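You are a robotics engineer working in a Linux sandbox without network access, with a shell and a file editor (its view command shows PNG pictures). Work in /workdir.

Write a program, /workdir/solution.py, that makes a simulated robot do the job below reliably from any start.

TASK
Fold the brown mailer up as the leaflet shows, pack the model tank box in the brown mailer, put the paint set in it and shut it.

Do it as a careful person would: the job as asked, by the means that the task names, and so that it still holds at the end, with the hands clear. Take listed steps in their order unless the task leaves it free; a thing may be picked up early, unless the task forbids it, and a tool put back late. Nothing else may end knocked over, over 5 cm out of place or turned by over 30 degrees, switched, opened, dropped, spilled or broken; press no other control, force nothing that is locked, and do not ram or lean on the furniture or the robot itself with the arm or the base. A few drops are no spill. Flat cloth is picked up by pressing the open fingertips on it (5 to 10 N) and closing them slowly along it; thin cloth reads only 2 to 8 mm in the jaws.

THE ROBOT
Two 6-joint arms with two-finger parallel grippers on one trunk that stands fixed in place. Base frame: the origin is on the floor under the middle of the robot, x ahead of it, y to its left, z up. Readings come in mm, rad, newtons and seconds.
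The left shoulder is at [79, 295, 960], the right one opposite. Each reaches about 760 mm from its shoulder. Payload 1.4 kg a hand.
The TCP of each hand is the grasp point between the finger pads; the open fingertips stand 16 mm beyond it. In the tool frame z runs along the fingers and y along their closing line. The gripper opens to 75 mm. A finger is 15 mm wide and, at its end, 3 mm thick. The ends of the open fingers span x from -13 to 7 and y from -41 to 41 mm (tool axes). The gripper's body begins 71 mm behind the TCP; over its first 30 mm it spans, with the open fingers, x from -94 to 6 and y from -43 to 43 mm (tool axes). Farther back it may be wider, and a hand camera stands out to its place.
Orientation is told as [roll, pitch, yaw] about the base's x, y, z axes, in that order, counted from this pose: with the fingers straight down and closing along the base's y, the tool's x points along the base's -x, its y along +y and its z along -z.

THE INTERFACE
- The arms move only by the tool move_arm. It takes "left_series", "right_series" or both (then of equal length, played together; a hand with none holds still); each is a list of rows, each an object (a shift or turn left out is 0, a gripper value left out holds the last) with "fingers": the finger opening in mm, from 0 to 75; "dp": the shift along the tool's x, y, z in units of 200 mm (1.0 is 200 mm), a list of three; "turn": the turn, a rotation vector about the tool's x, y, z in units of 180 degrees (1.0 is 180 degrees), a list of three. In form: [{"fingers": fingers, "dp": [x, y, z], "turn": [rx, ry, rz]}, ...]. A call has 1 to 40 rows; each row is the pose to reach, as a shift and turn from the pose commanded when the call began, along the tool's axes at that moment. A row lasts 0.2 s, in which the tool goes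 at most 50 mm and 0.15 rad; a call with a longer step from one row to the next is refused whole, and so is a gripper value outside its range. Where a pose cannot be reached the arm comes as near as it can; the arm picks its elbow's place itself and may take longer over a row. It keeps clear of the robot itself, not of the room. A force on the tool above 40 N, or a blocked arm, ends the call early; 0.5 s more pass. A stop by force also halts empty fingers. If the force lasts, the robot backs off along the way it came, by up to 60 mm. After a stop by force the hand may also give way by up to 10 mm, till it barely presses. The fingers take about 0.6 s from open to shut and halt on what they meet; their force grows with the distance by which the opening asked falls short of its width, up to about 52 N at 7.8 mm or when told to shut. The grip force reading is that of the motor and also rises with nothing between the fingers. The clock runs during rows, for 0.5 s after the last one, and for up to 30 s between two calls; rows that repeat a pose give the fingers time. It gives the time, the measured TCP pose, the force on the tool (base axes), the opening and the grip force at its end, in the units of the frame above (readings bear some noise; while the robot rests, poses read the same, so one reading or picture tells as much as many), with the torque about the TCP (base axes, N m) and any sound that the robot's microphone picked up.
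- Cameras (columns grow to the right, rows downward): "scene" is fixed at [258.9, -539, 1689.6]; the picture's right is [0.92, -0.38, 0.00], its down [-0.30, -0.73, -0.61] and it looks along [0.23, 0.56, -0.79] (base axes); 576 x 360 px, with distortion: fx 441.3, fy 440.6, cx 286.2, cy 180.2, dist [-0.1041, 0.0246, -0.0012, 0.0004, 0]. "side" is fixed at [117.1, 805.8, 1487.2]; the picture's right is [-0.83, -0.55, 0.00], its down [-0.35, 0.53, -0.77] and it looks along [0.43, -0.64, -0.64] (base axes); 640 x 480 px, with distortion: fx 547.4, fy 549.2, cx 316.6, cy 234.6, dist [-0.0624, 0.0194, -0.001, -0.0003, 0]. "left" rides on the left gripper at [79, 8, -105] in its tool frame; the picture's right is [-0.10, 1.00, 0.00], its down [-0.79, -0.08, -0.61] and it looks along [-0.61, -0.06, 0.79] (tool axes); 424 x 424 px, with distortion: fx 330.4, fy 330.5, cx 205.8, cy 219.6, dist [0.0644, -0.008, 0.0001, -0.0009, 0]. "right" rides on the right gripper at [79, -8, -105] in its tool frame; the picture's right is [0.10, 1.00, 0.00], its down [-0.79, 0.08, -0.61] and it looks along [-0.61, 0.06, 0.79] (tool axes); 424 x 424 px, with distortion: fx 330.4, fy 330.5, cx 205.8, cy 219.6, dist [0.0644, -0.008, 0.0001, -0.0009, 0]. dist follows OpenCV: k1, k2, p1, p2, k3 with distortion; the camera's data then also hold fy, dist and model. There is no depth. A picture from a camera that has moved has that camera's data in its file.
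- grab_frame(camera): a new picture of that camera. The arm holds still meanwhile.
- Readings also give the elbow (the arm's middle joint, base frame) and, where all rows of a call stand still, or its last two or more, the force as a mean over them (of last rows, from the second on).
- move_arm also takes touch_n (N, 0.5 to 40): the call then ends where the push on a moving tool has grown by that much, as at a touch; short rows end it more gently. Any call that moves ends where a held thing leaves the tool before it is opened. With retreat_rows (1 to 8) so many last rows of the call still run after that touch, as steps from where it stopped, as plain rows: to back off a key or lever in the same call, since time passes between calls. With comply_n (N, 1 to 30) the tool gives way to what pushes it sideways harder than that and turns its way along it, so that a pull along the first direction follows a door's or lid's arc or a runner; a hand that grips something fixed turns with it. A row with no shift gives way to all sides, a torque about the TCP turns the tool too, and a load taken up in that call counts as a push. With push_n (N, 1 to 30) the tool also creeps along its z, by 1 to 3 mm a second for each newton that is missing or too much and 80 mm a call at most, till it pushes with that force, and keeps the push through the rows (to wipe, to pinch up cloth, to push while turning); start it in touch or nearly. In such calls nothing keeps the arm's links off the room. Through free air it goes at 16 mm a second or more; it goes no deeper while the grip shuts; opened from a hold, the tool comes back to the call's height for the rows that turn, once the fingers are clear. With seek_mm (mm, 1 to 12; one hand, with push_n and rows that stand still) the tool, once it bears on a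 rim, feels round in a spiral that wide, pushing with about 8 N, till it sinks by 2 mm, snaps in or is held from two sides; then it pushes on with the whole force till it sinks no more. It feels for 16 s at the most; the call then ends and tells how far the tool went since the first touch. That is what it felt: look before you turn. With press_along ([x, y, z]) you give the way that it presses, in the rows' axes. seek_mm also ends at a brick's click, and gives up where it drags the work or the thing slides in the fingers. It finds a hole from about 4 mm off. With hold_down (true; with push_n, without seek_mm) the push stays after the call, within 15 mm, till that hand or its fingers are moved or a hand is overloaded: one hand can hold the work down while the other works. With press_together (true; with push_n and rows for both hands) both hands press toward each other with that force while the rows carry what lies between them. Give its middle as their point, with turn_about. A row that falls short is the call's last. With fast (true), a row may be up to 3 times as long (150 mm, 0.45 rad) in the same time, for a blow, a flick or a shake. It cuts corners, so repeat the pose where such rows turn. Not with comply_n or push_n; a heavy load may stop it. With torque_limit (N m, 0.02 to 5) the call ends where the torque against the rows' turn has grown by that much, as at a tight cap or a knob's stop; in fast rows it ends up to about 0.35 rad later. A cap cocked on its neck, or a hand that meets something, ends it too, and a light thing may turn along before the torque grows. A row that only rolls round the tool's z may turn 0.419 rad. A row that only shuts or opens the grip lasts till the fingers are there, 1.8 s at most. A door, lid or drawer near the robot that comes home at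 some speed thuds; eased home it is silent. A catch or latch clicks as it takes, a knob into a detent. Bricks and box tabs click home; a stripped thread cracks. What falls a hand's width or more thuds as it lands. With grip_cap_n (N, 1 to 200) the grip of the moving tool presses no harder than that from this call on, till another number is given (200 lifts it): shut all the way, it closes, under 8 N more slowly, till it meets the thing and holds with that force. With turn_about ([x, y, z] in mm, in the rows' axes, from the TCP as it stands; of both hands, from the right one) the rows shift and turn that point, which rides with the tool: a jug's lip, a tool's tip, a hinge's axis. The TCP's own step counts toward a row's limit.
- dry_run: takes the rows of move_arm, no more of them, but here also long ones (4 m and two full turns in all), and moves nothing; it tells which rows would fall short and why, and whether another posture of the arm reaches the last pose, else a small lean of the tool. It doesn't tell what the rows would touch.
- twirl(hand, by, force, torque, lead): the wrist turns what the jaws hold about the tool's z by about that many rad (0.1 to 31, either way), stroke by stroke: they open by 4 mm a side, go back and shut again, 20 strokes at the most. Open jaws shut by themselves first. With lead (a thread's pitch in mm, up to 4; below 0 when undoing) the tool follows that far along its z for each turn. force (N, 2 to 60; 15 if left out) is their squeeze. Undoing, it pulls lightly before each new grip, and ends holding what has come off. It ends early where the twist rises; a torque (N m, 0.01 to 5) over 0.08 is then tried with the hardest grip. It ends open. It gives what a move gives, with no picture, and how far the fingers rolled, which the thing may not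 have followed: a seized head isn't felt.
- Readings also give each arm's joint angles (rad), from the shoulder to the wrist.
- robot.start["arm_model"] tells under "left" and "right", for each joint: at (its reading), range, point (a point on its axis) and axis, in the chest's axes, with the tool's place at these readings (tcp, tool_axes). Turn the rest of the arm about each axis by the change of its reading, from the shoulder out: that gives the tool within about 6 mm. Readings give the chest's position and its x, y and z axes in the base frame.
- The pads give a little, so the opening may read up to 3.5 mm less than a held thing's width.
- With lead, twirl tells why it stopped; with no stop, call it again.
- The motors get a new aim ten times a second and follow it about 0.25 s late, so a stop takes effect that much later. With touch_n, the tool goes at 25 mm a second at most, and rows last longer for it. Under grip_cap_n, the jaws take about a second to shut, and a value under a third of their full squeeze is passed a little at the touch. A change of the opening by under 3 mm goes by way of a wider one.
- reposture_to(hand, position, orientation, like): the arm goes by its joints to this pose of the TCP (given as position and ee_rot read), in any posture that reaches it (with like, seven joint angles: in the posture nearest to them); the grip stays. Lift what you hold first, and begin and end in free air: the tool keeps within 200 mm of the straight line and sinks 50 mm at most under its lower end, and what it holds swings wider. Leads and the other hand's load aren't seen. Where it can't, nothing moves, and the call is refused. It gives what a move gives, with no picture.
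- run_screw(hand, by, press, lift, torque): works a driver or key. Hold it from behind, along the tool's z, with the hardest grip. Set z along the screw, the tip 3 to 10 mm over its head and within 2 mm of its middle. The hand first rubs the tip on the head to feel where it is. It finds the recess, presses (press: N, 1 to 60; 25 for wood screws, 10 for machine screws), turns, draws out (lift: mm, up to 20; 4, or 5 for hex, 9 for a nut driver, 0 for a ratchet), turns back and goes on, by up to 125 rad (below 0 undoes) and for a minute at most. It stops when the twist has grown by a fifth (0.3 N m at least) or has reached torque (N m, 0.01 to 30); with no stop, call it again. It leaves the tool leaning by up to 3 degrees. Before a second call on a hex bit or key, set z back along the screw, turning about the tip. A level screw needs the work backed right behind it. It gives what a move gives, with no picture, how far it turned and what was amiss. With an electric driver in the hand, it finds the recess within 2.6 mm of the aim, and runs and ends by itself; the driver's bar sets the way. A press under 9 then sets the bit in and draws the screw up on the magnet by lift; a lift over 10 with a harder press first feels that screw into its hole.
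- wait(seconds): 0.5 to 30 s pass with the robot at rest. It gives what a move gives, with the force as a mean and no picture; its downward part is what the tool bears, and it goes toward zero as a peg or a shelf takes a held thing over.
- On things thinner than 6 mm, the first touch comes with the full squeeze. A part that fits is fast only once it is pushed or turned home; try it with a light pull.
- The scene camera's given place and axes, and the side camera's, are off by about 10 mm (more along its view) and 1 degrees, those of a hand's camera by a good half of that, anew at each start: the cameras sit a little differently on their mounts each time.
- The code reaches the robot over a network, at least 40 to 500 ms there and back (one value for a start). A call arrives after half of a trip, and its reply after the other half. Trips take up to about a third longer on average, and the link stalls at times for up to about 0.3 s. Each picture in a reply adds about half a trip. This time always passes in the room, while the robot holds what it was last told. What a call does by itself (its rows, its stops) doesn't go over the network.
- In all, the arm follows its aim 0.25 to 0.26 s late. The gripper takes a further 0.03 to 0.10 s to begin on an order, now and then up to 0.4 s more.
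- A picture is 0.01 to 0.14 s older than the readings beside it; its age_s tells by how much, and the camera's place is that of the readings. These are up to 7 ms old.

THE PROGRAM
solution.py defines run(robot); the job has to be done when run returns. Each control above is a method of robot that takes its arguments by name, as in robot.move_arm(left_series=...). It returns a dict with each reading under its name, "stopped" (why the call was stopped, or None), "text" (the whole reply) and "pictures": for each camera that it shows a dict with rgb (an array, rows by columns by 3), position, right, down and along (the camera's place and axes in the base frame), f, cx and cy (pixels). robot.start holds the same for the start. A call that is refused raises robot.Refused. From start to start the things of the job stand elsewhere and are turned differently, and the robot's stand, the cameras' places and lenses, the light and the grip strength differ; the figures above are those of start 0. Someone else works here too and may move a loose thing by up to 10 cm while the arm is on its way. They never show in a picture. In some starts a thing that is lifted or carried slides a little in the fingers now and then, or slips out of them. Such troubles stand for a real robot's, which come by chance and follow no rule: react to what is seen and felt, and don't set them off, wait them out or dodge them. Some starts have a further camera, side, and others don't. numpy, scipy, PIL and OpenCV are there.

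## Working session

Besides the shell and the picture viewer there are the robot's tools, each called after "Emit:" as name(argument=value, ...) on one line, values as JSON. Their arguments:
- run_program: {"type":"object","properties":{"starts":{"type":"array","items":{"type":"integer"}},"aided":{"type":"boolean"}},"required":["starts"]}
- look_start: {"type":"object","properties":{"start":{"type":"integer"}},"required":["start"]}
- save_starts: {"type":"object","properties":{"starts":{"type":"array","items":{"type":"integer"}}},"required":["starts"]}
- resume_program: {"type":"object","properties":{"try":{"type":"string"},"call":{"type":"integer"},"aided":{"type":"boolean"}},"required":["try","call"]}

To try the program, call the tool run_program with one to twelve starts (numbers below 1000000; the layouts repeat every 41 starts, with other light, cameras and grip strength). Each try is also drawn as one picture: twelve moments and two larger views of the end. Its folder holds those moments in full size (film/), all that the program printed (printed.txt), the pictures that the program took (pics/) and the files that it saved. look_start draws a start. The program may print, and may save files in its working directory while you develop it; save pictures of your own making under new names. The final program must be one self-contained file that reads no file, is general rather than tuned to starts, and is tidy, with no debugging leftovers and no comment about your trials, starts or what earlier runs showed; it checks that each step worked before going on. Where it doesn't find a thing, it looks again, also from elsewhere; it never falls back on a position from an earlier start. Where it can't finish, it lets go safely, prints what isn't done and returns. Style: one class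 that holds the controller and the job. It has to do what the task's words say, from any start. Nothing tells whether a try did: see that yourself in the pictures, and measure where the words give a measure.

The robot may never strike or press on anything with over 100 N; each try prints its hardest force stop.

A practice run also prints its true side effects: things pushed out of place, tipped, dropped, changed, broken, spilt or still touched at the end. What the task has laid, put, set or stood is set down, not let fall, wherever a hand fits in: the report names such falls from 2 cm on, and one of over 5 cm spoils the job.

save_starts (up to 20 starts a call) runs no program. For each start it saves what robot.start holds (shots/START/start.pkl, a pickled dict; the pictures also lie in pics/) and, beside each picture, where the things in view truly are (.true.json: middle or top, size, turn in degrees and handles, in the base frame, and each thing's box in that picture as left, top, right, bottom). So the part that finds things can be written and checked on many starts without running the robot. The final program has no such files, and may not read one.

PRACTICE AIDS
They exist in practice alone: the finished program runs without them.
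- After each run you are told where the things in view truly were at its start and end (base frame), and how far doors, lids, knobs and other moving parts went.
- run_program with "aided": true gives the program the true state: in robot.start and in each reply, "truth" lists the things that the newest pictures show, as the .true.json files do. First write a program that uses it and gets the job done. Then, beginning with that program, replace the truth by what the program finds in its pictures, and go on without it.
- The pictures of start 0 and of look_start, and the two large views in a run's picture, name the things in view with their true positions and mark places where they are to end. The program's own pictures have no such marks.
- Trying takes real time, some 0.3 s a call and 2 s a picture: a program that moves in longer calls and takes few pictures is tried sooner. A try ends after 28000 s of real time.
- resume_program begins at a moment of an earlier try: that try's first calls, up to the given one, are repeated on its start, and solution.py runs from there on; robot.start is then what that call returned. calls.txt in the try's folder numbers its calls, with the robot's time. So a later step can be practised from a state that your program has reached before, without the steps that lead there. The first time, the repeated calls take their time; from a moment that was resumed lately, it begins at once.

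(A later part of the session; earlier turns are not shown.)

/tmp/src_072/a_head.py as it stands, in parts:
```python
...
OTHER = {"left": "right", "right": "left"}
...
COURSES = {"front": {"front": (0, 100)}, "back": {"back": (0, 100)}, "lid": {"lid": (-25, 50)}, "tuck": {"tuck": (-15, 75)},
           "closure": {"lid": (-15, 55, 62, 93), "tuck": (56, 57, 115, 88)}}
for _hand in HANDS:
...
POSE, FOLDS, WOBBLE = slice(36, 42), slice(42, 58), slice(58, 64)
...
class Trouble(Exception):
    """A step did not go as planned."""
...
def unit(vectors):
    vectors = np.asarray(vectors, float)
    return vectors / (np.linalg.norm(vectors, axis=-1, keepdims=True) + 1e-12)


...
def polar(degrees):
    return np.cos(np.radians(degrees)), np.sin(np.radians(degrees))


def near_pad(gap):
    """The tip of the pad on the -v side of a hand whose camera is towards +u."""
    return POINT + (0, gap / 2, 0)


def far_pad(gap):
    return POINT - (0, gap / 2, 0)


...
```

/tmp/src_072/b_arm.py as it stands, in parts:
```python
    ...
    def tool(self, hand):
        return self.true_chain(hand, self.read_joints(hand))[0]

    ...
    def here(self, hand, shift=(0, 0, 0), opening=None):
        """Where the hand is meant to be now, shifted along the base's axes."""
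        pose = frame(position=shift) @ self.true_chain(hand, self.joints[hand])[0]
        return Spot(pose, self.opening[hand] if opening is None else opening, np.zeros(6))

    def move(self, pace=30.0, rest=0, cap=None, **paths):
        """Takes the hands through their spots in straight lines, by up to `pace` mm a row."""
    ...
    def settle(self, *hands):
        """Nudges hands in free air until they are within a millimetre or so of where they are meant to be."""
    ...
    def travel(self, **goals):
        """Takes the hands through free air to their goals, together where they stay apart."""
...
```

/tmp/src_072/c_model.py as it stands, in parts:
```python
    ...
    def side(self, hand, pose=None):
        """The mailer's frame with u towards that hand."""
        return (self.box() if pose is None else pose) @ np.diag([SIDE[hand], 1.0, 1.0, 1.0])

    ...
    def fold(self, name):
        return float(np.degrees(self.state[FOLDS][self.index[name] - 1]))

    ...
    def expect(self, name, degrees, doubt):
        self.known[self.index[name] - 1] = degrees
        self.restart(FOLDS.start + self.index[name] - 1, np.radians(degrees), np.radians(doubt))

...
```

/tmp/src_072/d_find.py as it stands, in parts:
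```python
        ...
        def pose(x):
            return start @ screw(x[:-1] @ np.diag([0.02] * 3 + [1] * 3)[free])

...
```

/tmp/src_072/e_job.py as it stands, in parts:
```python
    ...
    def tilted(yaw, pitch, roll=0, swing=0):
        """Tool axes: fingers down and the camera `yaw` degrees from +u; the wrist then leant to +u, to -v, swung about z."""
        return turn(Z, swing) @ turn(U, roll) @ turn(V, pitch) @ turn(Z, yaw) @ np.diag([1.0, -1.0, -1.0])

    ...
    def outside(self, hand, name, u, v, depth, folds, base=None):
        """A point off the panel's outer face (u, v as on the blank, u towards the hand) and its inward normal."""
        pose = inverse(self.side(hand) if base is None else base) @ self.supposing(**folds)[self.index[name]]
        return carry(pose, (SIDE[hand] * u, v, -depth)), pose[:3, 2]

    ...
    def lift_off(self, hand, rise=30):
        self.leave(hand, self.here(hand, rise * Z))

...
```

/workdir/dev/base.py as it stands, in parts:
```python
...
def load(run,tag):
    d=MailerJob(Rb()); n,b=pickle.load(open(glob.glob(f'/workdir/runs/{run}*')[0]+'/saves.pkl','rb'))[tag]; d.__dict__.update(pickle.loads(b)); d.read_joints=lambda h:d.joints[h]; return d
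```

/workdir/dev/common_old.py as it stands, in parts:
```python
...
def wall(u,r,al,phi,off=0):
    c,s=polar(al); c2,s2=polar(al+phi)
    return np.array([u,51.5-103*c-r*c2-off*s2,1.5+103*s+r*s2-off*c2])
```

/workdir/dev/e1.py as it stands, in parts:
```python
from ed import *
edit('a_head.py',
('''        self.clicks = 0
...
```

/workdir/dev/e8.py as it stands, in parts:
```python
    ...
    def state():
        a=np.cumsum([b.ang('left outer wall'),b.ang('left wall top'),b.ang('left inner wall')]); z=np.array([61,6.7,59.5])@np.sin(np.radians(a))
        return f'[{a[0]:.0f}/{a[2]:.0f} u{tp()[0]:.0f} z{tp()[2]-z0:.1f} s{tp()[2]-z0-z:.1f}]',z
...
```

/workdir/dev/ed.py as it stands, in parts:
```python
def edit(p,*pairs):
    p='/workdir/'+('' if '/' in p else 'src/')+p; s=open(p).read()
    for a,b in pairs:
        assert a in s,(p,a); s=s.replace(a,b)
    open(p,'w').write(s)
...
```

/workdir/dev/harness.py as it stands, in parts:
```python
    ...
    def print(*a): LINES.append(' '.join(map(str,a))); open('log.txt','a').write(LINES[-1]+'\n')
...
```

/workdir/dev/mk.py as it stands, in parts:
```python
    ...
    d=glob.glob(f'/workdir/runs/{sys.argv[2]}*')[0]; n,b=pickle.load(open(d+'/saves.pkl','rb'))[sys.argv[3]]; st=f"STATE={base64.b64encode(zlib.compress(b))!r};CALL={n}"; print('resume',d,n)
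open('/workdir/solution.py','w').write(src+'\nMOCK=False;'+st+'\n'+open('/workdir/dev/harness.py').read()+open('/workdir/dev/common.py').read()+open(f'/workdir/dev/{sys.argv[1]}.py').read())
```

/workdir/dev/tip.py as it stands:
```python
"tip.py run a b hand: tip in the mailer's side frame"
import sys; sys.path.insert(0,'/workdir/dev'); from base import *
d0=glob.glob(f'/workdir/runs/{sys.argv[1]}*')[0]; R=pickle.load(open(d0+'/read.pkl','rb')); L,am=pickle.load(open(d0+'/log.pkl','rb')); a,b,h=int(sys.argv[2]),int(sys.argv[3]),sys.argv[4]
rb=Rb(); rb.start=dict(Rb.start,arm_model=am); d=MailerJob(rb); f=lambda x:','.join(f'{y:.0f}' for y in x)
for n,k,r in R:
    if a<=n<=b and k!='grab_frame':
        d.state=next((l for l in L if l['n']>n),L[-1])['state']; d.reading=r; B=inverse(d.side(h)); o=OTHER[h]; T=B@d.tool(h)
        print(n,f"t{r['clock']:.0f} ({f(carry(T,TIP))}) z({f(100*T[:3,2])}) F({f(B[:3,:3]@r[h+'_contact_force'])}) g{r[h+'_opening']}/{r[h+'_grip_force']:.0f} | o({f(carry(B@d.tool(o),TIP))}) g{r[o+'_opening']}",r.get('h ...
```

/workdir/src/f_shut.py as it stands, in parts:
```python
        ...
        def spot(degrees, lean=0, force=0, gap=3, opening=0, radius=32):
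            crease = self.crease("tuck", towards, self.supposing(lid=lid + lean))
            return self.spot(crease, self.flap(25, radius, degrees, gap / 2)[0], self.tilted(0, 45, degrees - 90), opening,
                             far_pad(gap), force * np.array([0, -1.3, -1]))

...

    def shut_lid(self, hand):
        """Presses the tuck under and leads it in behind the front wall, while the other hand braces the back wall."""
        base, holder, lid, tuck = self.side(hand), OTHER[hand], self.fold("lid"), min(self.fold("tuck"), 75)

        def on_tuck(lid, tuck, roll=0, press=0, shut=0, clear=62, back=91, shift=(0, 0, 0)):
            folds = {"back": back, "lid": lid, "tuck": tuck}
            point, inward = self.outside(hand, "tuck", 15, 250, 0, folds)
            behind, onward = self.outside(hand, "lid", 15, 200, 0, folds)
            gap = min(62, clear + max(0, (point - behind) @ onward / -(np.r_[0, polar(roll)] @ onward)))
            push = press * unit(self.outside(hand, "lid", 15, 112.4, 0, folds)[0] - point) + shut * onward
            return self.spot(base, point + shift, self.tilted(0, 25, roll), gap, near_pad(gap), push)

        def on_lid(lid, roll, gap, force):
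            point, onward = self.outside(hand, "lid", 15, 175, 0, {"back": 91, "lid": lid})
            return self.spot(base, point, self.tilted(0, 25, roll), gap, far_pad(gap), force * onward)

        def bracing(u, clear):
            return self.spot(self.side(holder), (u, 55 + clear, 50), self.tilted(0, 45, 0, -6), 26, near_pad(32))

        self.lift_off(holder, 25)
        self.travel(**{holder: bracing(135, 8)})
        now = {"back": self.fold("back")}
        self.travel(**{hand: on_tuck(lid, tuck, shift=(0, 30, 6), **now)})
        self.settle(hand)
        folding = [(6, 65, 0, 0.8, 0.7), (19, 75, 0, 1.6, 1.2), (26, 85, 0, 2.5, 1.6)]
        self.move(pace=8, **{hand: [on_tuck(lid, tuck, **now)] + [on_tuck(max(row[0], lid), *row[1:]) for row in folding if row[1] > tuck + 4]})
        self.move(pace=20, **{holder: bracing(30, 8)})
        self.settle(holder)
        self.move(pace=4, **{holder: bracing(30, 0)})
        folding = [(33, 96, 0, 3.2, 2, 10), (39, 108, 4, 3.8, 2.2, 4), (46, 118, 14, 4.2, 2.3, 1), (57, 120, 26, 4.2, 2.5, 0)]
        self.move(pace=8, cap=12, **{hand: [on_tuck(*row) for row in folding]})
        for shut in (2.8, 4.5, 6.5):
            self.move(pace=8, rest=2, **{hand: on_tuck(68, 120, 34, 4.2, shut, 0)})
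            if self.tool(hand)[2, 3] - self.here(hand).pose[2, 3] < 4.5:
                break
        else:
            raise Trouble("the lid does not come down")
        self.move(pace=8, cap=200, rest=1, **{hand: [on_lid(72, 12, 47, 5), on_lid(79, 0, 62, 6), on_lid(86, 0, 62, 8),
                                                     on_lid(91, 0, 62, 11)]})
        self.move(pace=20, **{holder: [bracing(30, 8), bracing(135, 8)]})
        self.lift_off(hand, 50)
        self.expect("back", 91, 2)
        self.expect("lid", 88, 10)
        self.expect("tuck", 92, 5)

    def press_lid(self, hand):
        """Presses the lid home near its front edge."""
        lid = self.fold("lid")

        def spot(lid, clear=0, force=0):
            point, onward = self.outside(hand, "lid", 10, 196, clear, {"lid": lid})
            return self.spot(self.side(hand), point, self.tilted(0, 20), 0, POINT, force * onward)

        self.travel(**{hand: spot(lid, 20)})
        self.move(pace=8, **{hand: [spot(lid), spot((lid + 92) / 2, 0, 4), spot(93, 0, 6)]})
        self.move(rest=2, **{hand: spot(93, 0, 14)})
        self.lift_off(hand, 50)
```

```bash
cd /workdir; cat src/d_find.py; python - <<'E'
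import pickle
R=pickle.load(open('/workdir/runs/074_start124/read.pkl','rb')); print([(n,r['heard']) for n,k,r in R if r.get('heard')])
E
```

```text
    # ------------------------------------------------------------------ finding things

    def in_sight(self, shot, pose, points):
        """The points' pixels, and whether they fall inside the picture."""
        pixels, size = self.project(shot, pose, points), np.array(shot["red"].shape[::-1])
        ahead = unit(points - pose[:3, 3]) @ pose[:3, 2] > 0.7
        return pixels, ahead & (np.abs(pixels - size / 2) < size / 2 - 2).all(-1)

    def plan(self, shot, image, height=0.0):
        """The image laid out on the cells of the table's plane; zero where the camera does not see."""
        pixels, seen = self.in_sight(shot, self.camera_pose(shot)[0], CELLS + height * Z)
        return self.sample(image.astype(np.float32), pixels) * seen

    def search(self, shots, within=None):
        """Tries the mailer's shadow, as each camera would cast it on the table, at every place and turn, or near ones only."""
        plans = [np.pad(self.plan(shot, shot["card"] * 1.0 - shot["table"]), 70) for shot in shots]
        eyes = [self.camera_pose(shot)[0][:3, 3] for shot in shots]
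        best, middle = (-np.inf, None), self.box()[:3, 3]
        allowed = (np.abs(CELLS - middle) < within if within else np.abs(CELLS - (430, 0, TABLE)) < (230, 330, 1)).all(-1)
        corners = [carry(inverse(self.box()) @ pose, np.c_[panel.outline, np.full(len(panel.outline), CARD)])
                   for panel, pose in zip(self.panels, self.panel_poses())]
        for yaw in np.degrees(self.state[POSE][2]) + (np.arange(-15, 16, 3) if within else np.arange(-180, 180, 3)):
            scores = 0
            for plan, eye in zip(plans, eyes):
                shadow = np.zeros((141, 141), np.float32)
                for points in corners:
                    rays = carry(frame(turn(Z, yaw), middle), points) - eye
                    cast = eye + rays * (TABLE - eye[2]) / np.minimum(rays[:, 2:], -30) - middle
                    cv2.fillPoly(shadow, [np.round(16 * (cast[:, 1::-1] / CELL + 70)).astype(np.int32)], 1.0, shift=4)
                scores = scores + cv2.matchTemplate(plan, 2 * shadow - cv2.dilate(shadow, np.ones((9, 9))), cv2.TM_CCORR)
            cell = np.unravel_index(np.where(allowed, scores, -np.inf).argmax(), scores.shape)
            if scores[cell] > best[0]:
                best = (scores[cell], frame(turn(Z, yaw), CELLS[cell]))
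        return best[1]

    def table_edge(self, shots):
        """Where the bright table top begins, coming from the robot."""
        rise = 0
        for shot in shots:
            top, seen = (self.plan(shot, image) for image in (shot["table"], np.ones(shot["red"].shape)))
            rise = rise + (top * np.roll(top, -2, 0) * np.roll(top, -6, 0) * np.roll(seen - top, 2, 0)).sum(1)
        ahead = CELLS[:, 0, 0]
        return ahead[np.where((ahead > 120) & (ahead < 420), gaussian_filter1d(rise, 1.5), -1).argmax()] - CELL / 2

    @staticmethod
    def coloured(shot, name):
        red, green, blue = shot["colour"].transpose(2, 0, 1) + 6
        if name == TANK:
            return (green > 1.08 * red) & (green > 1.1 * blue)
        return (red > 1.4 * green) & (red - blue < 1.2 * (red - green))

    def fit_block(self, shot, name, start, free):
        """Moves the thing's block, in the free directions, until it spans its colour's patch; gives its pose and misfit."""
        camera, size = self.camera_pose(shot)[0], SIZE[name]
        block = np.array([(u, v, z) for u in (-0.5, 0.5) for v in (-0.5, 0.5) for z in (0, 1)]) * size
        around = [(*(0.85 * size[0] * np.array(polar(a))), size[2] / 2) for a in range(0, 360, 30)]
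        window = cv2.fillPoly(np.zeros(shot["red"].shape, np.uint8),
                              [self.project(shot, camera, carry(start, around)).astype(np.int32)], 1)
        _, labels, stats, _ = cv2.connectedComponentsWithStats(window * self.coloured(shot, name))
        areas = stats[:, cv2.CC_STAT_AREA] * (np.arange(len(stats)) > 0)
        if areas.max() < 20:
            return start, np.inf
        ways = np.array(polar(np.arange(0, 360, 10)))
        extent = (np.argwhere(areas[labels] > 0.03 * areas.max())[:, ::-1] @ ways).max(0)

        def pose(x):
            return start @ screw(x[:-1] @ np.diag([0.02] * 3 + [1] * 3)[free])

        def misfit(x):
            spans = (self.project(shot, camera, carry(pose(x), block)) @ ways).max(0)
            return np.r_[spans + x[-1] - extent, 3 * x[-1], 0.03 * x[:-1]]

        found = least_squares(misfit, np.zeros(len(free) + 1), loss="soft_l1")
        scale = np.linalg.norm(start[:3, 3] - camera[:3, 3]) / shot["focal"][0]
        return pose(found.x), scale * np.sqrt(np.mean(found.fun[:len(extent)] ** 2))

    def see_thing(self, shot, name, height=0.0):
        """The thing's pose, if it lies flat at that height, and the misfit in mm, which is infinite if it is not in view."""
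        size = SIZE[name]
        plan = self.plan(shot, self.coloured(shot, name), height + size[2])
        plan *= (np.abs(CELLS[..., :2] - (self.edge + 270, self.lane + 110)) < (290, 500)).all(-1)
        share = cv2.GaussianBlur(plan, (0, 0), 35 / CELL)
        if share.max() < 0.04:
            return None, np.inf
        guess = CELLS[np.unravel_index(share.argmax(), share.shape)] + height * Z
        return min((self.fit_block(shot, name, frame(turn(Z, yaw), guess), [2, 3, 4])
                    for yaw in (0, 45, 90, 135)), key=lambda found: found[1])
[]
```

```bash
cd /workdir; cat src/f_pack.py; for r in 138 142; do sed -n '/== pack the model/,/== pack the paint/p' runs/072_start$r/log.txt | cut -c1-200; done; python dev/tip.py 072_start138 298 312 left;  python dev/tip.py 072_start142 305 318 left
```

```text
    # ------------------------------------------------------------------ the contents

    def facing(self, hand, point):
        """A frame at the point with u towards the hand's shoulder."""
        way = (self.arms[hand]["points"][0] - point) * SIDE[hand]
        return self.side(hand, frame(turn(Z, np.degrees(np.arctan2(way[1], way[0]))), point))

    def ease_at(self, hand, name, spots):
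        """The hand's ease at these spots on the thing, with regard to everything else."""
        pose = self.things.pop(name)
        ease = self.ease(hand, spots, slice(1, None))
        self.things[name] = pose
        return ease

    def choose_grasp(self, hand, name, shift=(0, 0, 0), least=0.0):
        """The frame (u along the thing) and the pitch at which the hand can take it across its middle, if any."""
        options = []
        for pitch in (20, 30, 10, 40):
            for flip in (0, 180):
                base = self.side(hand, frame(position=shift) @ self.things[name] @ frame(turn(Z, flip)))
                spots = [self.spot(base, z * Z, self.tilted(0, pitch), 75, POINT) for z in (4, 50)]
                options.append((self.ease_at(hand, name, spots), base, pitch))
        ease, base, pitch = max(options, key=lambda option: option[0])
        return (base, pitch) if ease > least else None

    def pull_thing(self, hand, name, target):
        """Slides the thing to the target under two fingertips, set as near to its middle as the arm reaches."""
        pose, size = self.things[name], SIZE[name]
        toward = np.sign(carry(inverse(pose), self.arms[hand]["points"][0]))
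        shift = target - pose[:3, 3]

        def spot(way, moved=0, rise=0, push=(0, 0, 0)):
            inset, pitch = way
            base = self.facing(hand, carry(pose, toward * np.maximum(size / 2 - inset, 0) * (1, 1, 0)) + moved * shift)
            return self.spot(base, (size[2] + rise) * Z, self.tilted(0, pitch), 14, POINT, base[:3, :3].T @ push)

        eases = {(inset, pitch): min(0.02, self.ease_at(hand, name, [spot((inset, pitch), *at) for at in ((0, 0), (0, 16), (1, 0))]))
                 for inset in (62, 35, 22, 16) for pitch in (22, 10, 28)}
        way = max(eases, key=eases.get)
        if self.solve(hand, spot(way).pose)[1] < 0.1 and pose[0, 3] > 550:
            return self.rake_thing(hand, name)
        self.travel(**{hand: spot(way, 0, 16)})
        self.settle(hand)
        rise = self.land(hand, spot(way, push=-5 * Z))
        self.move(pace=12, rest=1, **{hand: spot(way, 1, rise, 2.4 * unit(shift) - 5 * Z)})
        self.lift_off(hand)
        self.things[name] = frame(pose[:3, :3], target)

    def rake_thing(self, hand, name):
        """Draws a far thing nearer with the hand on its side: one fingertip feels for the near face, the other presses on top."""
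        pose, size = self.things[name], SIZE[name]
        toward = carry(inverse(pose), self.arms[hand]["points"][0])[:2]
        face = np.abs(toward).argmax()
        base = self.facing(hand, carry(pose, np.r_[np.sign(toward) * (size[:2] / 2 - 20 * (np.arange(2) != face)), 0]))
        out = base[:3, :3].T @ pose[:3, face] * np.sign(toward[face])
        way = 1 if out[1] > 0 else -1

        def spot(pitch, off, z, wider=0, drawn=0, pull=0, press=0):
            gap = (size[2] - 2.5) / (0.95 * polar(pitch)[1]) - 3
            return self.spot(base, off * out + (drawn, 0, z), self.tilted(108 * way, pitch), gap + wider, (2, way * gap / 2, 15.3),
                             (pull, 0, -press))

        pitch = max((36, 40, 44, 48, 52), key=lambda pitch: min(0, self.ease_at(hand, name, [spot(pitch, -4, 8)])))
        self.travel(**{hand: spot(pitch, 16, 30, 6)})
        self.move(pace=8, **{hand: spot(pitch, 14, 9, 6)})
        self.settle(hand)
        self.move(pace=4, rest=1, **{hand: spot(pitch, -4, 9, 6)})
        self.move(pace=4, rest=1, **{hand: [spot(pitch, -4, 9), spot(pitch, -4, 2), spot(pitch, -4, 2, press=3)]})
        self.move(pace=6, **{hand: [spot(pitch, -4, 2, 0, 15, 1.2, 3), spot(pitch, -4, 2, 0, 110, 1.2, 3)]})
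        self.lift_off(hand, 40)
        self.things[name] = frame(position=100 * base[:3, 0]) @ pose

    def pick(self, hand, name, base, pitch):
        length, width, height = SIZE[name]

        def spot(z, opening):
            return self.spot(base, z * Z, self.tilted(0, pitch), opening, POINT)

        self.travel(**{hand: spot(50, 75)})
        self.move(pace=12, **{hand: spot(30, 75)})
        self.settle(hand)
        self.move(pace=8, **{hand: spot(4, 75)})
        self.settle(hand)
        if self.tool(hand)[2, 3] - self.here(hand).pose[2, 3] > 8:
            raise Trouble(f"the {hand} hand came down on the {name}")
        if abs(self.grip(hand, width - 9, cap=22, rest=4) - width) > 6:
            raise Trouble(f"the {hand} hand missed the {name}")
        held = inverse(spot(4, 0).pose) @ self.things.pop(name)
        corners = [(u * (length - height) / 2, v * (width - height) / 2, height / 2) for u in np.linspace(-1, 1, 5) for v in (-1, 1)]
        self.load[hand] = np.c_[carry(held, corners), np.full(10, 0.7 * height)]
        self.carried[hand] = Carried(name, held, base, pitch)
        self.move(pace=10, **{hand: spot(45, width - 9)})

    def slide(self, hand):
        """How the tool has to be moved to make up for the thing's having slid between the fingers."""
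        name, held = self.carried[hand][:2]
        if abs(self.reading[hand + "_opening"] - SIZE[name][1]) > 6:
            self.unload(hand)
            raise Trouble(f"the {name} slipped out of the {hand} hand")
        pose, misfit = self.fit_block(self.snap(hand), name, self.tool(hand) @ held, [1, 3, 5])
        return held @ inverse(pose) @ self.tool(hand) if misfit < 3 else np.eye(4)

    def unload(self, hand):
        self.load[hand] = np.zeros((0, 4))
        del self.carried[hand]

    def put(self, hand, base, point):
        """Lowers the carried thing until it stands at the point, and lets go."""
        name, _, _, pitch = self.carried[hand]
        width, slide = SIZE[name][1], self.slide(hand)

        def spot(z, opening=width - 9, press=0):
            plain = self.spot(base, point + (z + 4) * Z, self.tilted(0, pitch), opening, POINT, -press * Z)
            return plain._replace(pose=plain.pose @ slide)

        rim = 74 - point[2] if point[2] else 20
        self.travel(**{hand: spot(rim + 10)})
        slide = self.slide(hand)
        self.move(**{hand: spot(rim)})
        self.settle(hand)
        self.move(pace=10, rest=1, **{hand: [spot(8), spot(-3, press=1.5)]})
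        if point[2] and self.tool(hand)[2, 3] - self.here(hand).pose[2, 3] > 14:
            self.move(pace=12, **{hand: spot(rim + 10)})
            raise Trouble(f"the {name} does not go down into the mailer")
        self.grip(hand, width + 9, cap=200, rest=2)
        self.unload(hand)
        self.move(pace=12, **{hand: [spot(2, width + 9), spot(rim + 5, width + 9)]})
== pack the model tank box 274
[289 t552] pack l q73
[291] find_thing l model r0.4 at [324. 347.] e[-10.   2.   0.] 1 tilt0
[300] in hand [ 1.  -0.  -3.6] 2.0 model r3.4 at [325. 350.] e[-10.   5.  -1.] 1 tilt0
[303] in hand [ 0.5  0.  -2.6] 2.0 model r3.6 at [388. -35.] e[ 1. -2.  0.] 1 tilt1
[311 t594] pack l q66
[313] lies_inside l model r1.3 at [391. -32.] e[3. 0. 0.] 1 tilt0
== pack the paint set 313
== pack the model tank box 279
[297 t638] pack l q71
[299] find_thing l model r0.4 at [320. 287.] e[5. 4. 0.] -1 tilt0
[307] in hand [-3.7 -0.  -1.7] -3.0 model r4.6 at [320. 286.] e[ 7.  2. -2.] -2 tilt0
[309] in hand [ -2.8   0.  -10. ] -12.0 model r1.9 at [ 390. -102.] e[ -0.  -1. -10.] -1 tilt1
[317 t676] pack l q67 e(-1,-5,-1)
[319] lies_inside l model r3.9 at [ 401. -117.] e[ 13. -21.   0.] -5 tilt0
== pack the paint set 319
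298 t568 (356,174,8) z(31,16,-94) F(-1,1,-1) g52.8/18 | o(-165,-223,178) g74.9 
299 t571 (357,171,47) z(31,15,-94) F(-1,1,-3) g52.8/17 | o(-165,-223,178) g74.9 
301 t580 (63,-9,162) z(-33,-0,-94) F(3,-1,-1) g52.8/18 | o(-165,-222,178) g74.9 
302 t582 (-2,1,86) z(-33,-0,-94) F(4,-1,-0) g52.8/17 | o(-165,-222,178) g74.9 
304 t583 (-3,0,78) z(-34,0,-94) F(1,1,1) g52.8/17 | o(-165,-222,178) g74.9 
305 t584 (-1,0,76) z(-33,-0,-94) F(4,0,-1) g52.8/17 | o(-165,-222,178) g74.9 
306 t584 (-8,1,83) z(-35,0,-94) F(-6,1,-1) g52.8/17 | o(-165,-222,178) g74.9 
307 t588 (-2,-0,13) z(-34,-1,-94) F(3,-1,7) g52.8/18 | o(-165,-222,178) g74.9 
308 t590 (-2,-0,13) z(-34,-1,-94) F(0,1,-0) g62.8/0 | o(-165,-222,178) g74.9 
309 t592 (-4,0,82) z(-34,-1,-94) F(1,-0,-1) g62.9/0 | o(-165,-222,179) g74.9 
310 t594 (120,-19,110) z(-17,17,-97) F(-3,1,0) g74.8/0 | o(-165,-222,179) g74.9 
312 t596 (46,-8,150) z(-9,11,-99) F(4,-1,-1) g74.8/0 | o(-168,-220,178) g74.9 
305 t655 (366,138,5) z(-32,-12,-94) F(0,-1,0) g52.7/20 | o(-127,-177,176) g74.7 
306 t657 (367,139,47) z(-31,-12,-94) F(-1,0,-2) g52.7/20 | o(-127,-177,176) g74.7 
308 t663 (-3,1,83) z(-33,0,-94) F(7,-2,-1) g52.7/20 | o(-127,-177,176) g74.7 
310 t665 (3,1,84) z(-52,-0,-85) F(-8,2,-1) g52.7/20 | o(-127,-177,176) g74.7 
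311 t666 (4,1,86) z(-52,0,-85) F(-2,0,-2) g52.7/20 | o(-127,-177,176) g74.7 
312 t668 (-0,1,92) z(-54,-0,-84) F(-5,2,-2) g52.7/20 | o(-127,-177,176) g74.7 
313 t670 (4,-1,17) z(-52,-0,-85) F(0,0,4) g52.7/20 | o(-127,-177,176) g74.7 
314 t672 (6,-1,11) z(-52,-1,-86) F(0,-0,2) g62.8/0 | o(-127,-177,176) g74.7 
315 t675 (3,-1,92) z(-53,-1,-85) F(3,-0,-2) g62.8/0 | o(-127,-177,176) g74.7 
316 t676 (122,-21,110) z(-17,17,-97) F(-3,1,1) g74.8/0 | o(-127,-177,176) g74.7 
318 t680 (174,65,147) z(-9,10,-99) F(3,-1,0) g74.8/0 | o(-128,-175,176) g74.7 
```

```bash
cd /workdir; for r in 138 142; do sed -n '/== pack the paint/,/== shut/p' runs/072_start$r/log.txt | cut -c1-160; done; sed -n '/def on_front/,/def pry_front/p' src/e_job.py | head -90; python - <<'E'
import pickle
for k in (138,142):
    R=pickle.load(open(f'/workdir/runs/072_start{k}/read.pkl','rb')); print([(n,r['heard']) for n,k,r in R if r.get('heard')])
    L,_=pickle.load(open(f'/workdir/runs/072_start{k}/log.pkl','rb')); last=None
    for l in L:
        t=[x for x in l['truth'] if x['name']=='model tank box']
        if t and t[0]['centre']!=last: last=t[0]['centre']; print(l['n'],last,t[0]['tilt'],end=' | ')
    print()
E
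```

```text
== pack the paint set 313
[330 t626] pack r q60 e(4,2,1)
[332] find_thing r paint r0.4 at [ 657. -178.] e[2. 7. 0.] 1 tilt0
[342] in hand [-4.2  0.  -9.1] -7.0 paint r1.2 at [ 658. -178.] e[10.  9. -9.] 2 tilt1
  reposture 344
[345] in hand [ 1.   0.  -6.1] -6.0 paint r1.7 at [387. -41.] e[ 0.  3. -2.] 2 tilt6
[353 t662] pack r q63 e(2,5,2)
[355] lies_inside r paint r1.2 at [393. -35.] e[4. 4. 0.] 1 tilt0
== fold the left wing 355
[369 t685] close_wing l q70
[371 t687] close_wing l q65 lid=1 lw=2
[381 t707] close_wing l q59 e(1,-4,1) lid=-1 lw=89
[386 t714] close_wing l q53
== fold the right wing 386
[401 t736] close_wing r q55 e(-1,6,2)
[403 t738] close_wing r q57 lid=3/-0 rw=4
[413 t758] close_wing r q52 e(-1,6,2) lid=0 rw=89
[418 t765] close_wing r q60 e(-1,5,2) lw=79/92
== shut the lid 418
== pack the paint set 319
[338 t713] take_front l q69 e(-2,-4,-2)
[355 t743] pack r q60
[357] find_thing r paint r0.4 at [ 637. -280.] e[ 1. -6.  0.] -1 tilt0
  reposture 359
[367] in hand [-3.   0.  -3.4] 0.0 paint r0.8 at [ 636. -280.] e[ 4. -3. -3.] -1 tilt1
[369] in hand [ 3.1  0.  -0.2] -2.0 paint r0.7 at [ 381. -106.] e[-2. -0.  1.] -1 tilt1
[377 t785] pack r q45 back=90/83
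[379] lies_inside r paint r1.4 at [ 393. -103.] e[2. 1. 0.] -1 tilt0
== fold the left wing 379
[394 t813] close_wing l q44
[396 t816] close_wing l q66 lid=1 lw=2
[405 t837] close_wing l q56 e(-1,-5,-2) lid=-0 lw=91
[410 t846] close_wing l q50 e(-2,-4,-2)
== fold the right wing 410
[423 t872] close_wing r q59
[425 t876] close_wing r q61 lid=3/0 lw=100/93 rw=2
[435 t898] close_wing r q57 lid=1 lw=101/93 rw=91
[440 t907] close_wing r q55 lw=80/93 rw=98/113
== shut the lid 440
    def on_front(self, hand, gap=3, opening=0, press=0, rise=0, roll=0):
        """The hand astride the front wall; with a roll, the mailer is tipped up about that hand's side."""
        base = self.side(hand) @ frame(position=88 * U) @ frame(turn(V, roll), (0, 0, rise)) @ frame(position=-88 * U)
        point = (38, -49.5 + min(4, gap - 3), CARD if self.fold(hand + " outer") < 45 else 26)
        return self.spot(base, point, self.tilted(0, 38), opening, far_pad(gap), -press * Z)

    def hold_front(self, hand):
        """Stands the front wall upright between the fingers, which from then on hold the whole mailer."""
        self.travel(**{hand: self.on_front(hand, 52, 52, rise=75)})
        self.move(pace=15, **{hand: self.on_front(hand, 52, 52, rise=15)})
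        self.settle(hand)
        press = 6 if self.fold(hand + " outer") < 45 else 0
        self.move(pace=8, rest=1, **{hand: self.on_front(hand, 52, 52, rise=-press / 2)})
        self.move(pace=4, cap=200, rest=3, **{hand: [self.on_front(hand, gap, gap, press) for gap in (52, 40, 30, 20, 12)]
                                              + [self.on_front(hand, press=press)]})
        self.check_grip(hand, "the front wall")
        self.expect("front", 90, 2)

    def carry_to(self, hand, target):
        """The hand that holds the front wall slides the mailer to the target."""
        self.move(**{hand: self.on_front(hand, rise=3)})
        self.place(target, 5)
        self.move(pace=15, **{hand: self.on_front(hand, rise=3)})
        self.settle(hand)
        self.set_down(hand)

    def set_down(self, hand):
        """The hand that holds the front wall presses the mailer on the table."""
        self.move(pace=8, rest=1, **{hand: self.on_front(hand, rise=-4)})
        self.move(rest=1, **{hand: self.on_front(hand, press=6)})

    def drop_front(self, hand):
        self.leave(hand)
        self.grip(hand, 24, rest=2)
        self.lift_off(hand, 80)
        self.expect("front", 87 if self.fold("right outer") > 78 else 66, 4)

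    # ------------------------------------------------------------------ the sides

    def stroke_ear(self, hand, wall, tilt, end):
        """The shut fingers stroke the ear round, low down, and go back the way they came."""
        base, name = self.side(hand), f"{hand} {wall} ear"
        start, rest = self.fold(name), 0.53 * end

        def spot(degrees, force=0, gap=0, shift=(0, 0, 0)):
            point, onward = self.outside(hand, name, np.interp(degrees, (20, 60), (126, 124)), 65 if wall == "back" else -65,
                                         gap + 2 + 3 * abs(polar(degrees)[1]), {name: degrees})
            return self.spot(base, np.r_[point[:2], 16.5] + shift, self.tilted(*tilt), 0, (3, 0, 15), force * onward * (1, 1, 0))

        self.travel(**{hand: spot(start, gap=14, shift=(30, 0, 20))})
        self.move(pace=12, **{hand: spot(start, gap=14)})
        self.settle(hand)
        self.move(pace=10, rest=1, **{hand: [spot(degrees, np.interp(degrees - start, (0, 20, 190), (0, 1, 1.8)))
                                             for degrees in np.linspace(start, end, int((end - start) / 18) + 2)]})
        back = [spot(degrees, force) for degrees, force in np.linspace((end - 15, 0.8), (rest - 12, 0), 4)]
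        self.move(pace=12, **{hand: back + [spot(rest - 20, 0, 5, (25, 0, 20))]})
        self.expect(name, rest, 10)

    def roll_side(self, hand):
        """Sweeps the side flap up and over the ears, then pinches it and draws it down until its tab clicks."""
        crease, holder = self.crease(hand + " outer", -U), OTHER[hand]
        held = inverse(self.tool(holder)) @ self.box()

        def spot(point, axis=90, gap=0, opening=None, push=(0, 0, 0)):
            return self.spot(crease, point, self.tilted(0, 25, axis - 90), gap if opening is None else opening,
                             (2, gap / 2 + 2, 15.3), push)

        def flap(outer, top, inner, radius):
            folds = {hand + " outer": outer, hand + " top": top, hand + " inner": inner}
            return self.outside(hand, hand + " inner", 156 + radius, -10, 0, folds, crease)

        def curled(outer, gap=0, shift=(0, 0, 0)):
            point, onward = self.flap(10, 46, outer, 1.5 + gap)
            return self.spot(crease, point + shift, self.tilted(0, 25, -33), 70, (2, -35, 15.3), (gap == 0) * 1.5 * onward)

        start = self.fold(hand + " outer")
        if start > 30:
            self.travel(**{hand: curled(start, 10, (0, 25, 38))})
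            self.move(pace=12, **{hand: [curled(start, 10)] + [curled(outer) for outer in np.linspace(start, 89, 4)]})
        else:
            self.travel(**{hand: spot((10, 142, 30), 40)})
            self.move(pace=10, **{hand: spot((10, 140, 10.5), 40), holder: self.on_front(holder, rise=2, roll=6.5)})
            self.settle(hand)
            self.move(pace=8, **{hand: spot((10, 116, 10.5), 40)})
            self.set_down(holder)
            self.place(self.tool(holder) @ held, 3)
            crease, sweep = self.crease(hand + " outer", -U), []
            for folds in ((15, 6, 6), (40, 10, 10), (65, 14, 14), (86, 20, 20), (88, 40, 38), (88, 55, 45)):
                point, onward = flap(*folds, 42)
                if sum(folds) < 53:
[(195, 'click'), (258, 'click')]
2 [354.0, 335.0, 760.0] 0 | 32 [332.0, 337.0, 760.0] 0 | 300 [333.0, 337.0, 800.0] 0 | 303 [385.0, -41.0, 838.0] 1 | 311 [386.0, -40.0, 763.0] 0 | 330 [392.0, -43.0, 763.0] 0 | 353 [391.0, -43.0, 763.0] 0 | 369 [378.0, -50.0, 764.0] 0 | 381 [376.0, -51.0, 763.0] 0 | 386 [377.0, -51.0, 763.0] 0 | 401 [382.0, -45.0, 763.0] 0 | 413 [382.0, -44.0, 763.0] 0 | 439 [381.0, -45.0, 763.0] 0 | 451 [395.0, -53.0, 763.0] 0 | 485 [409.0, -55.0, 763.0] 0 | 516 [423.0, -54.0, 763.0] 0 | 549 [436.0, -51.0, 763.0] 0 | 
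[(201, 'click'), (264, 'click')]
2 [452.0, 211.0, 760.0] 0 | 32 [327.0, 286.0, 760.0] 0 | 307 [326.0, 286.0, 802.0] 0 | 309 [404.0, -101.0, 837.0] 1 | 317 [400.0, -93.0, 763.0] 0 | 338 [387.0, -88.0, 763.0] 0 | 355 [404.0, -94.0, 764.0] 0 | 357 [404.0, -94.0, 763.0] 0 | 377 [407.0, -97.0, 763.0] 0 | 394 [393.0, -93.0, 764.0] 0 | 405 [392.0, -94.0, 763.0] 0 | 423 [397.0, -87.0, 763.0] 0 | 440 [401.0, -84.0, 763.0] 0 | 455 [400.0, -84.0, 763.0] 0 | 475 [410.0, -85.0, 763.0] 0 | 508 [425.0, -84.0, 763.0] 0 | 539 [437.0, -81.0, 763.0] 0 | 570 [451.0, -75.0, 763.0] 0 | 
```

View /workdir/runs/072_start138/film.png

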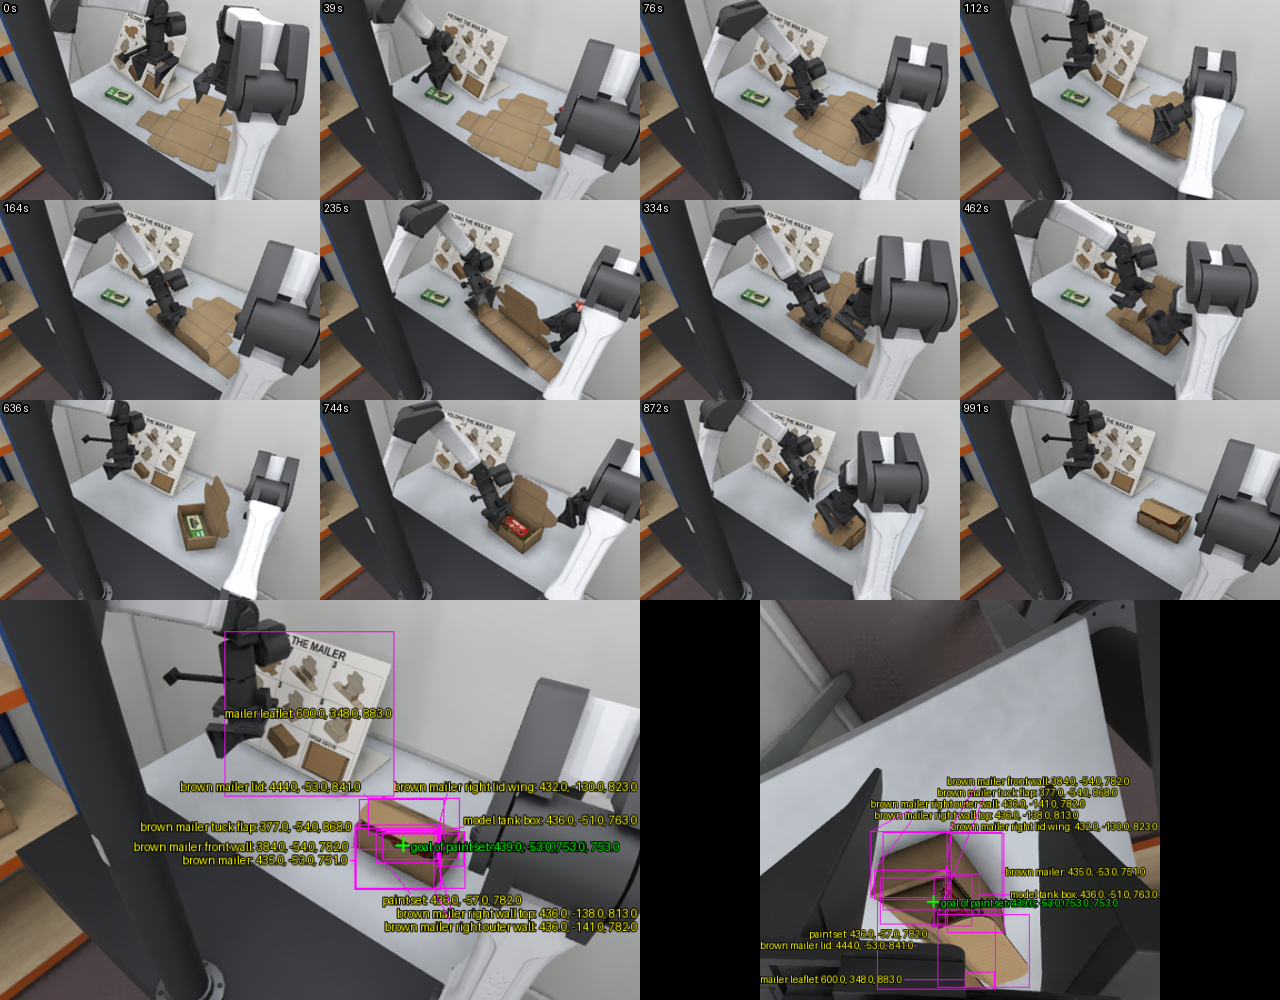

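```bash
cd /workdir; python - <<'E'
import sys; sys.path.insert(0,'/workdir/dev'); from ed import *
s=open('src/f_shut.py').read()
a=s.index('    def shut_lid'); b=s.index('    def press_lid')
new='''    def shut_lid(self, hand):
        """Presses the tuck under and leads it in behind the front wall, while the other hand braces the back wall."""
        base, holder, lid, tuck = self.side(hand), OTHER[hand], self.fold("lid"), min(self.fold("tuck"), 75)

        def on_tuck(lid, tuck, roll=0, press=0, shut=0, clear=62, back=91, shift=(0, 0, 0)):
            folds = {"back": back, "lid": lid, "tuck": tuck}
            point, inward = self.outside(hand, "tuck", 5, 250, 0, folds)
            behind, onward = self.outside(hand, "lid", 5, 200, 0, folds)
            gap = min(62, clear + max(0, (point - behind) @ onward / -(np.r_[0, polar(roll)] @ onward)))
            push = press * unit(self.outside(hand, "lid", 5, 112.4, 0, folds)[0] - point) + shut * onward
            return self.spot(base, point + shift, self.tilted(0, 30, roll), gap, near_pad(gap), push)

        def on_lid(lid, roll, gap, force):
            point, onward = self.outside(hand, "lid", 5, 175, 0, {"back": 91, "lid": lid})
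            return self.spot(base, point, self.tilted(0, 30, roll), gap, far_pad(gap), force * onward)

        def bracing(u, clear=0, force=0):
            return self.spot(self.side(holder), (u, 54 + clear, 50), self.tilted(0, 47, 0, -6), 26, near_pad(32), -force * V)

        self.lift_off(holder, 25)
        self.travel(**{holder: bracing(135, 9)})
        now = {"back": self.fold("back")}
        self.travel(**{hand: on_tuck(lid, tuck, shift=(0, 30, 6), **now)})
        self.settle(hand)
        folding = [(6, 65, 0, 1, 0.7), (19, 75, 0, 1.8, 1.1), (26, 85, 0, 2.6, 1.3)]
        self.move(pace=8, **{hand: [on_tuck(lid, tuck, **now)] + [on_tuck(max(row[0], lid), *row[1:]) for row in folding if row[1] > tuck + 4]})
        self.move(pace=20, **{holder: bracing(25, 9)})
        self.move(pace=4, **{holder: bracing(25)})
        folding = [(31, 98, 0, 3.8, 1.4, 12), (36, 110, 3, 4.8, 1.5, 5), (43, 120, 12, 5.4, 1.6, 2), (55, 125, 25, 5.6, 1.8, 0)]
        self.move(pace=8, cap=12, **{hand: [on_tuck(*row) for row in folding], holder: [bracing(25, 0, force) for force in (1.5, 2.5, 3)]})
        for shut in (2.2, 4, 6):
            self.move(pace=8, rest=2, **{hand: on_tuck(67, 124, 34, 5.6, shut, 0)})
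            if self.tool(hand)[2, 3] - self.here(hand).pose[2, 3] < 5:
                break
        else:
            raise Trouble("the lid does not come down")
        pressing = [on_lid(72, 14, 45, 2.5), on_lid(79, 0, 62, 3), on_lid(86, 0, 62, 5), on_lid(91, 0, 62, 11)]
        self.move(pace=8, cap=200, rest=1, **{hand: pressing, holder: [bracing(25), bracing(25, 9), bracing(45, 9), bracing(65, 9)]})
        self.move(pace=20, **{holder: bracing(135, 9), hand: [self.here(hand), self.here(hand, 50 * Z)]})
        for name, degrees, doubt in (("front", 85, 3), ("back", 91, 2), ("lid", 88, 10), ("tuck", 90, 5)):
            self.expect(name, degrees, doubt)

'''
open('src/f_shut.py','w').write(s[:a]+new+s[b:])
edit('a_head.py',('"tuck": (56, 57, 115, 88)','"tuck": (48, 44, 115, 88)'))
edit('d_find.py',('''        for yaw in np.degrees(self.state[POSE][2]) + (np.arange(-15, 16, 3) if within else np.arange(-180, 180, 3)):''',
'''        most = 15 if within else 180 if self.fold("back") < 45 else 60
        for yaw in np.degrees(self.state[POSE][2]) + np.arange(-most, most + 1, 3):'''))
E
sh dev/go.sh t1 | grep -E 'shut_lid|Could|Err'; python dev/mk.py t2 072_start124 "shut the lid"
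```

```text
shut_lid:1516 l n11 J6:36 room15   fing  
shut_lid:1522 l n6 J6:42 room17 ARM19  fing lw:-16,tuck:-14,lid:-12,li:5 | BODY lw:-16,tuck:-14,lid:-12
shut_lid:1523 l n3 J6:46 room31 ARM16  fing lw:-16,tuck:-15,lid:-12,back:-3 | BODY lw:-16,tuck:-15,lid:-12
shut_lid:1525 r n9 J4:47  ARM16  fing tuck:-8 | BODY tuck:-1
shut_lid:1525 l n9 J6:46 room36 ARM16  fing lw:-16,tuck:-14,lid:-12,back:-3 | BODY lw:-16,tuck:-14,lid:-12
shut_lid:1533 l n13 J6:44 room24 ARM32  fing lw:-16,tuck:-16,lid:-12,back:-3 | BODY lw:-16,tuck:-16,lid:-12
shut_lid:1534 l n7 J6:42 room15   fing lid:-1,lw:-1,tuck:3,lo:5 | BODY lid:4,lw:12,tuck:12
resume /workdir/runs/072_start124 416
```

Emit:
resume_program(try="072_start124", call=416, aided=true)

```text
start 124: the program ran to its end; ended at 798 s after 56 calls; force stops 0; side effects: mailer lid is still touched; mailer flap is still touched; mailer back is still touched; picture: runs/075_start124/film.png
truly, at the start (base frame, mm): brown mailer middle [441.0, 35.0, 751.0], turned -84.0 degrees; model tank box middle [449.0, 315.0, 760.0], turned -140.0 degrees; brown mailer inside top [445.0, 35.0, 753.0], turned -84.0 degrees; paint set middle [556.0, -229.0, 758.0], turned -12.0 degrees; brown mailer left front ear middle [350.0, 134.0, 751.0], turned to -0.0 degrees (shut 90.0, open 0.0); brown mailer left inner wall middle [423.0, 220.0, 751.0], turned to -0.0 degrees (shut 90.0, open 0.0); brown mailer left wall top middle [426.0, 187.0, 751.0], turned to -0.0 degrees (shut 90.0, open 0.0); brown mailer left outer wall middle [429.0, 153.0, 751.0], turned to -0.0 degrees (shut 90.0, open 0.0); brown mailer front wall middle [359.0, 27.0, 751.0], turned to 0.0 degrees (shut 90.0, open 0.0); brown mailer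 left back ear middle [510.0, 149.0, 751.0], turned to 0.0 degrees (shut 90.0, open 0.0); brown mailer back wall middle [522.0, 43.0, 751.0], turned to -0.0 degrees (shut 90.0, open 0.0); brown mailer left lid wing middle [593.0, 149.0, 751.0], turned to 0.0 degrees (shut 90.0, open 0.0); brown mailer right front ear middle [371.0, -80.0, 751.0], turned to -0.0 degrees (shut 90.0, open 0.0); brown mailer lid middle [602.0, 50.0, 751.0], turned to -0.0 degrees (shut 90.0, open 0.0); brown mailer right outer wall middle [452.0, -84.0, 751.0], turned to -0.0 degrees (shut 90.0, open 0.0); brown mailer right back ear middle [531.0, -65.0, 751.0], turned to 0.0 degrees (shut 90.0, open 0.0)
truly, at the end (base frame, mm): brown mailer middle [354.0, -17.0, 751.0], turned -99.0 degrees; model tank box middle [359.0, -11.0, 763.0], turned 80.0 degrees; paint set middle [358.0, -15.0, 782.0], turned 83.0 degrees; brown mailer lid middle [375.0, -20.0, 853.0], turned to 34.0 degrees (shut 90.0, open 0.0); brown mailer tuck flap middle [342.0, -15.0, 867.0], turned to 133.4 degrees (shut 90.0, open 0.0); brown mailer back wall middle [404.0, -24.0, 782.0], turned to 91.3 degrees (shut 90.0, open 0.0); brown mailer right lid wing middle [345.0, -93.0, 840.0], turned to 91.5 degrees (shut 90.0, open 0.0); brown mailer left lid wing middle [369.0, 58.0, 840.0], turned to 91.1 degrees (shut 90.0, open 0.0); brown mailer left wall top middle [367.0, 67.0, 813.0], turned to 86.8 degrees (shut 90.0, open 0.0); brown mailer front wall middle [303.0, -9.0, 782.0], turned to 89.6 degrees (shut 90.0, open 0.0); brown mailer left inner wall middle [366.0, 64.0, 783.0], turned to 92.5 degrees (shut 90.0, open 0.0); brown mailer left outer wall middle [368.0, 71.0, 782.0], turned to 89.6 degrees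 (shut 90.0, open 0.0); brown mailer right wall top middle [341.0, -101.0, 813.0], turned to 84.7 degrees (shut 90.0, open 0.0); brown mailer right inner wall middle [342.0, -97.0, 783.0], turned to 94.6 degrees (shut 90.0, open 0.0); brown mailer right outer wall middle [340.0, -104.0, 782.0], turned to 89.6 degrees (shut 90.0, open 0.0); brown mailer right front ear middle [312.0, -96.0, 781.0], turned to 89.4 degrees (shut 90.0, open 0.0)
truly, parts that move: brown mailer left front ear turns from 90 (shut) to 0 (open) degrees: -0 at the start, -0 to 89.5 on the way, 89.4 at the end; brown mailer left inner wall turns from 90 (shut) to 0 (open) degrees: -0 at the start, -0 to 93.4 on the way, 92.5 at the end; brown mailer left wall top turns from 90 (shut) to 0 (open) degrees: -0 at the start, -0 to 86.9 on the way, 86.8 at the end; brown mailer left outer wall turns from 90 (shut) to 0 (open) degrees: -0 at the start, -0 to 89.6 on the way, 89.6 at the end; brown mailer front wall turns from 90 (shut) to 0 (open) degrees: 0 at the start, 0 to 89.7 on the way, 89.6 at the end; brown mailer left back ear turns from 90 (shut) to 0 (open) degrees: 0 at the start, 0 to 89.4 on the way, 89.4 at the end; brown mailer back wall turns from 90 (shut) to 0 (open) degrees: -0 at the start, -0 to 91.3 on the way, 91.3 at the end; brown mailer left lid wing turns from 90 (shut) to 0 (open) degrees: 0 at the start, 0 to 91.2 on the way, 91.1 at the end
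x troubles 0
```

```bash
cd /workdir; cat runs/075_start124/log.txt | cut -c1-200
```

```text
  reposture 417
[419 t734] begin front=90 lfe=89 lo=90 lt=86 li=93 lw=91 rfe=89 ro=90 rt=85 ri=94 rw=92 x=365 y=-14 yaw=-98
[422 t739] shut l q47
  land hold_side rise-1 l(78,-33,67) m(-1,1,-1) F(0,-0,9) g20.2/0 [120.  25. -72.]
[430 t750] shut r q76 lid=1 tuck=1 lw=97/91
[441 t768] shut r q81 e(3,3,-1) lid=1 tuck=46
[448 t780] shut_lid:1521.1 r(1,65,192) m(-0,0,-1) F(-3,6,1) g61.9/0 back=87 lid=2 tuck=47
[450 t781] shut_lid:1521.2 r(-0,36,177) m(-1,3,-0) F(-1,4,2) g61.9/0 back=91 lid=9 tuck=59
[452 t783] shut_lid:1521.3 r(0,13,158) m(-0,3,1) F(-4,4,3) g61.9/0 lid=21 tuck=72
[454 t784] shut_lid:1521.4 r(0,1,142) m(-0,0,1) F(-0,2,4) g61.8/0 lid=30 tuck=80
[456 t786] shut_lid:1522.1 l(24,79,54) m(1,-0,0) F(1,-7,1) g26.2/0 
[458 t788] shut_lid:1523.1 l(24,74,54) m(1,4,1) F(1,4,-0) g26.2/0 
[460 t789] shut_lid:1525.1 r(2,-3,127) m(1,1,1) F(-0,-1,5) g59.4/1 l(24,71,53) m(1,1,-0) F(1,0,-0) g26.1/0 lid=36 tuck=91
[462 t790] shut_lid:1525.2 r(1,-3,114) m(0,3,-1) F(-2,-0,2) g50.8/1 l(25,70,53) m(2,-1,-0) F(1,5,0) g26.0/0 lid=33 tuck=113
[464 t791] shut_lid:1525.3 r(1,1,109) m(0,11,4) F(-1,-1,3) g42.4/1 l(25,70,54) m(2,-1,0) F(1,2,2) g26.0/0 tuck=129
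[466 t793] shut_lid:1525.4 r(0,4,103) m(-0,20,12) F(-3,0,2) g39.2/2 l(25,69,54) m(2,-1,0) F(0,2,1) g25.9/0 lid=32 tuck=139
[468 t795] shut_lid:1527.1 r(1,1,90) m(0,21,14) F(1,-0,3) g39.3/6 lid=34 x=357 y=-16
[470 t796] shut_lid:1527.1 r(2,-1,86) m(1,19,11) F(-1,1,4) g41.8/7 tuck=133 x=354
[472 t798] shut_lid:1527.1 r(2,-2,85) m(1,18,10) F(-1,1,6) g41.6/7 
T the lid does not come down
x
[472 t798] end front=90 back=91 lid=34 tuck=133 lo=90 lt=87 li=92 lw=91 ro=90 rt=85 ri=95 rw=92 x=354 y=-17 yaw=-99
```

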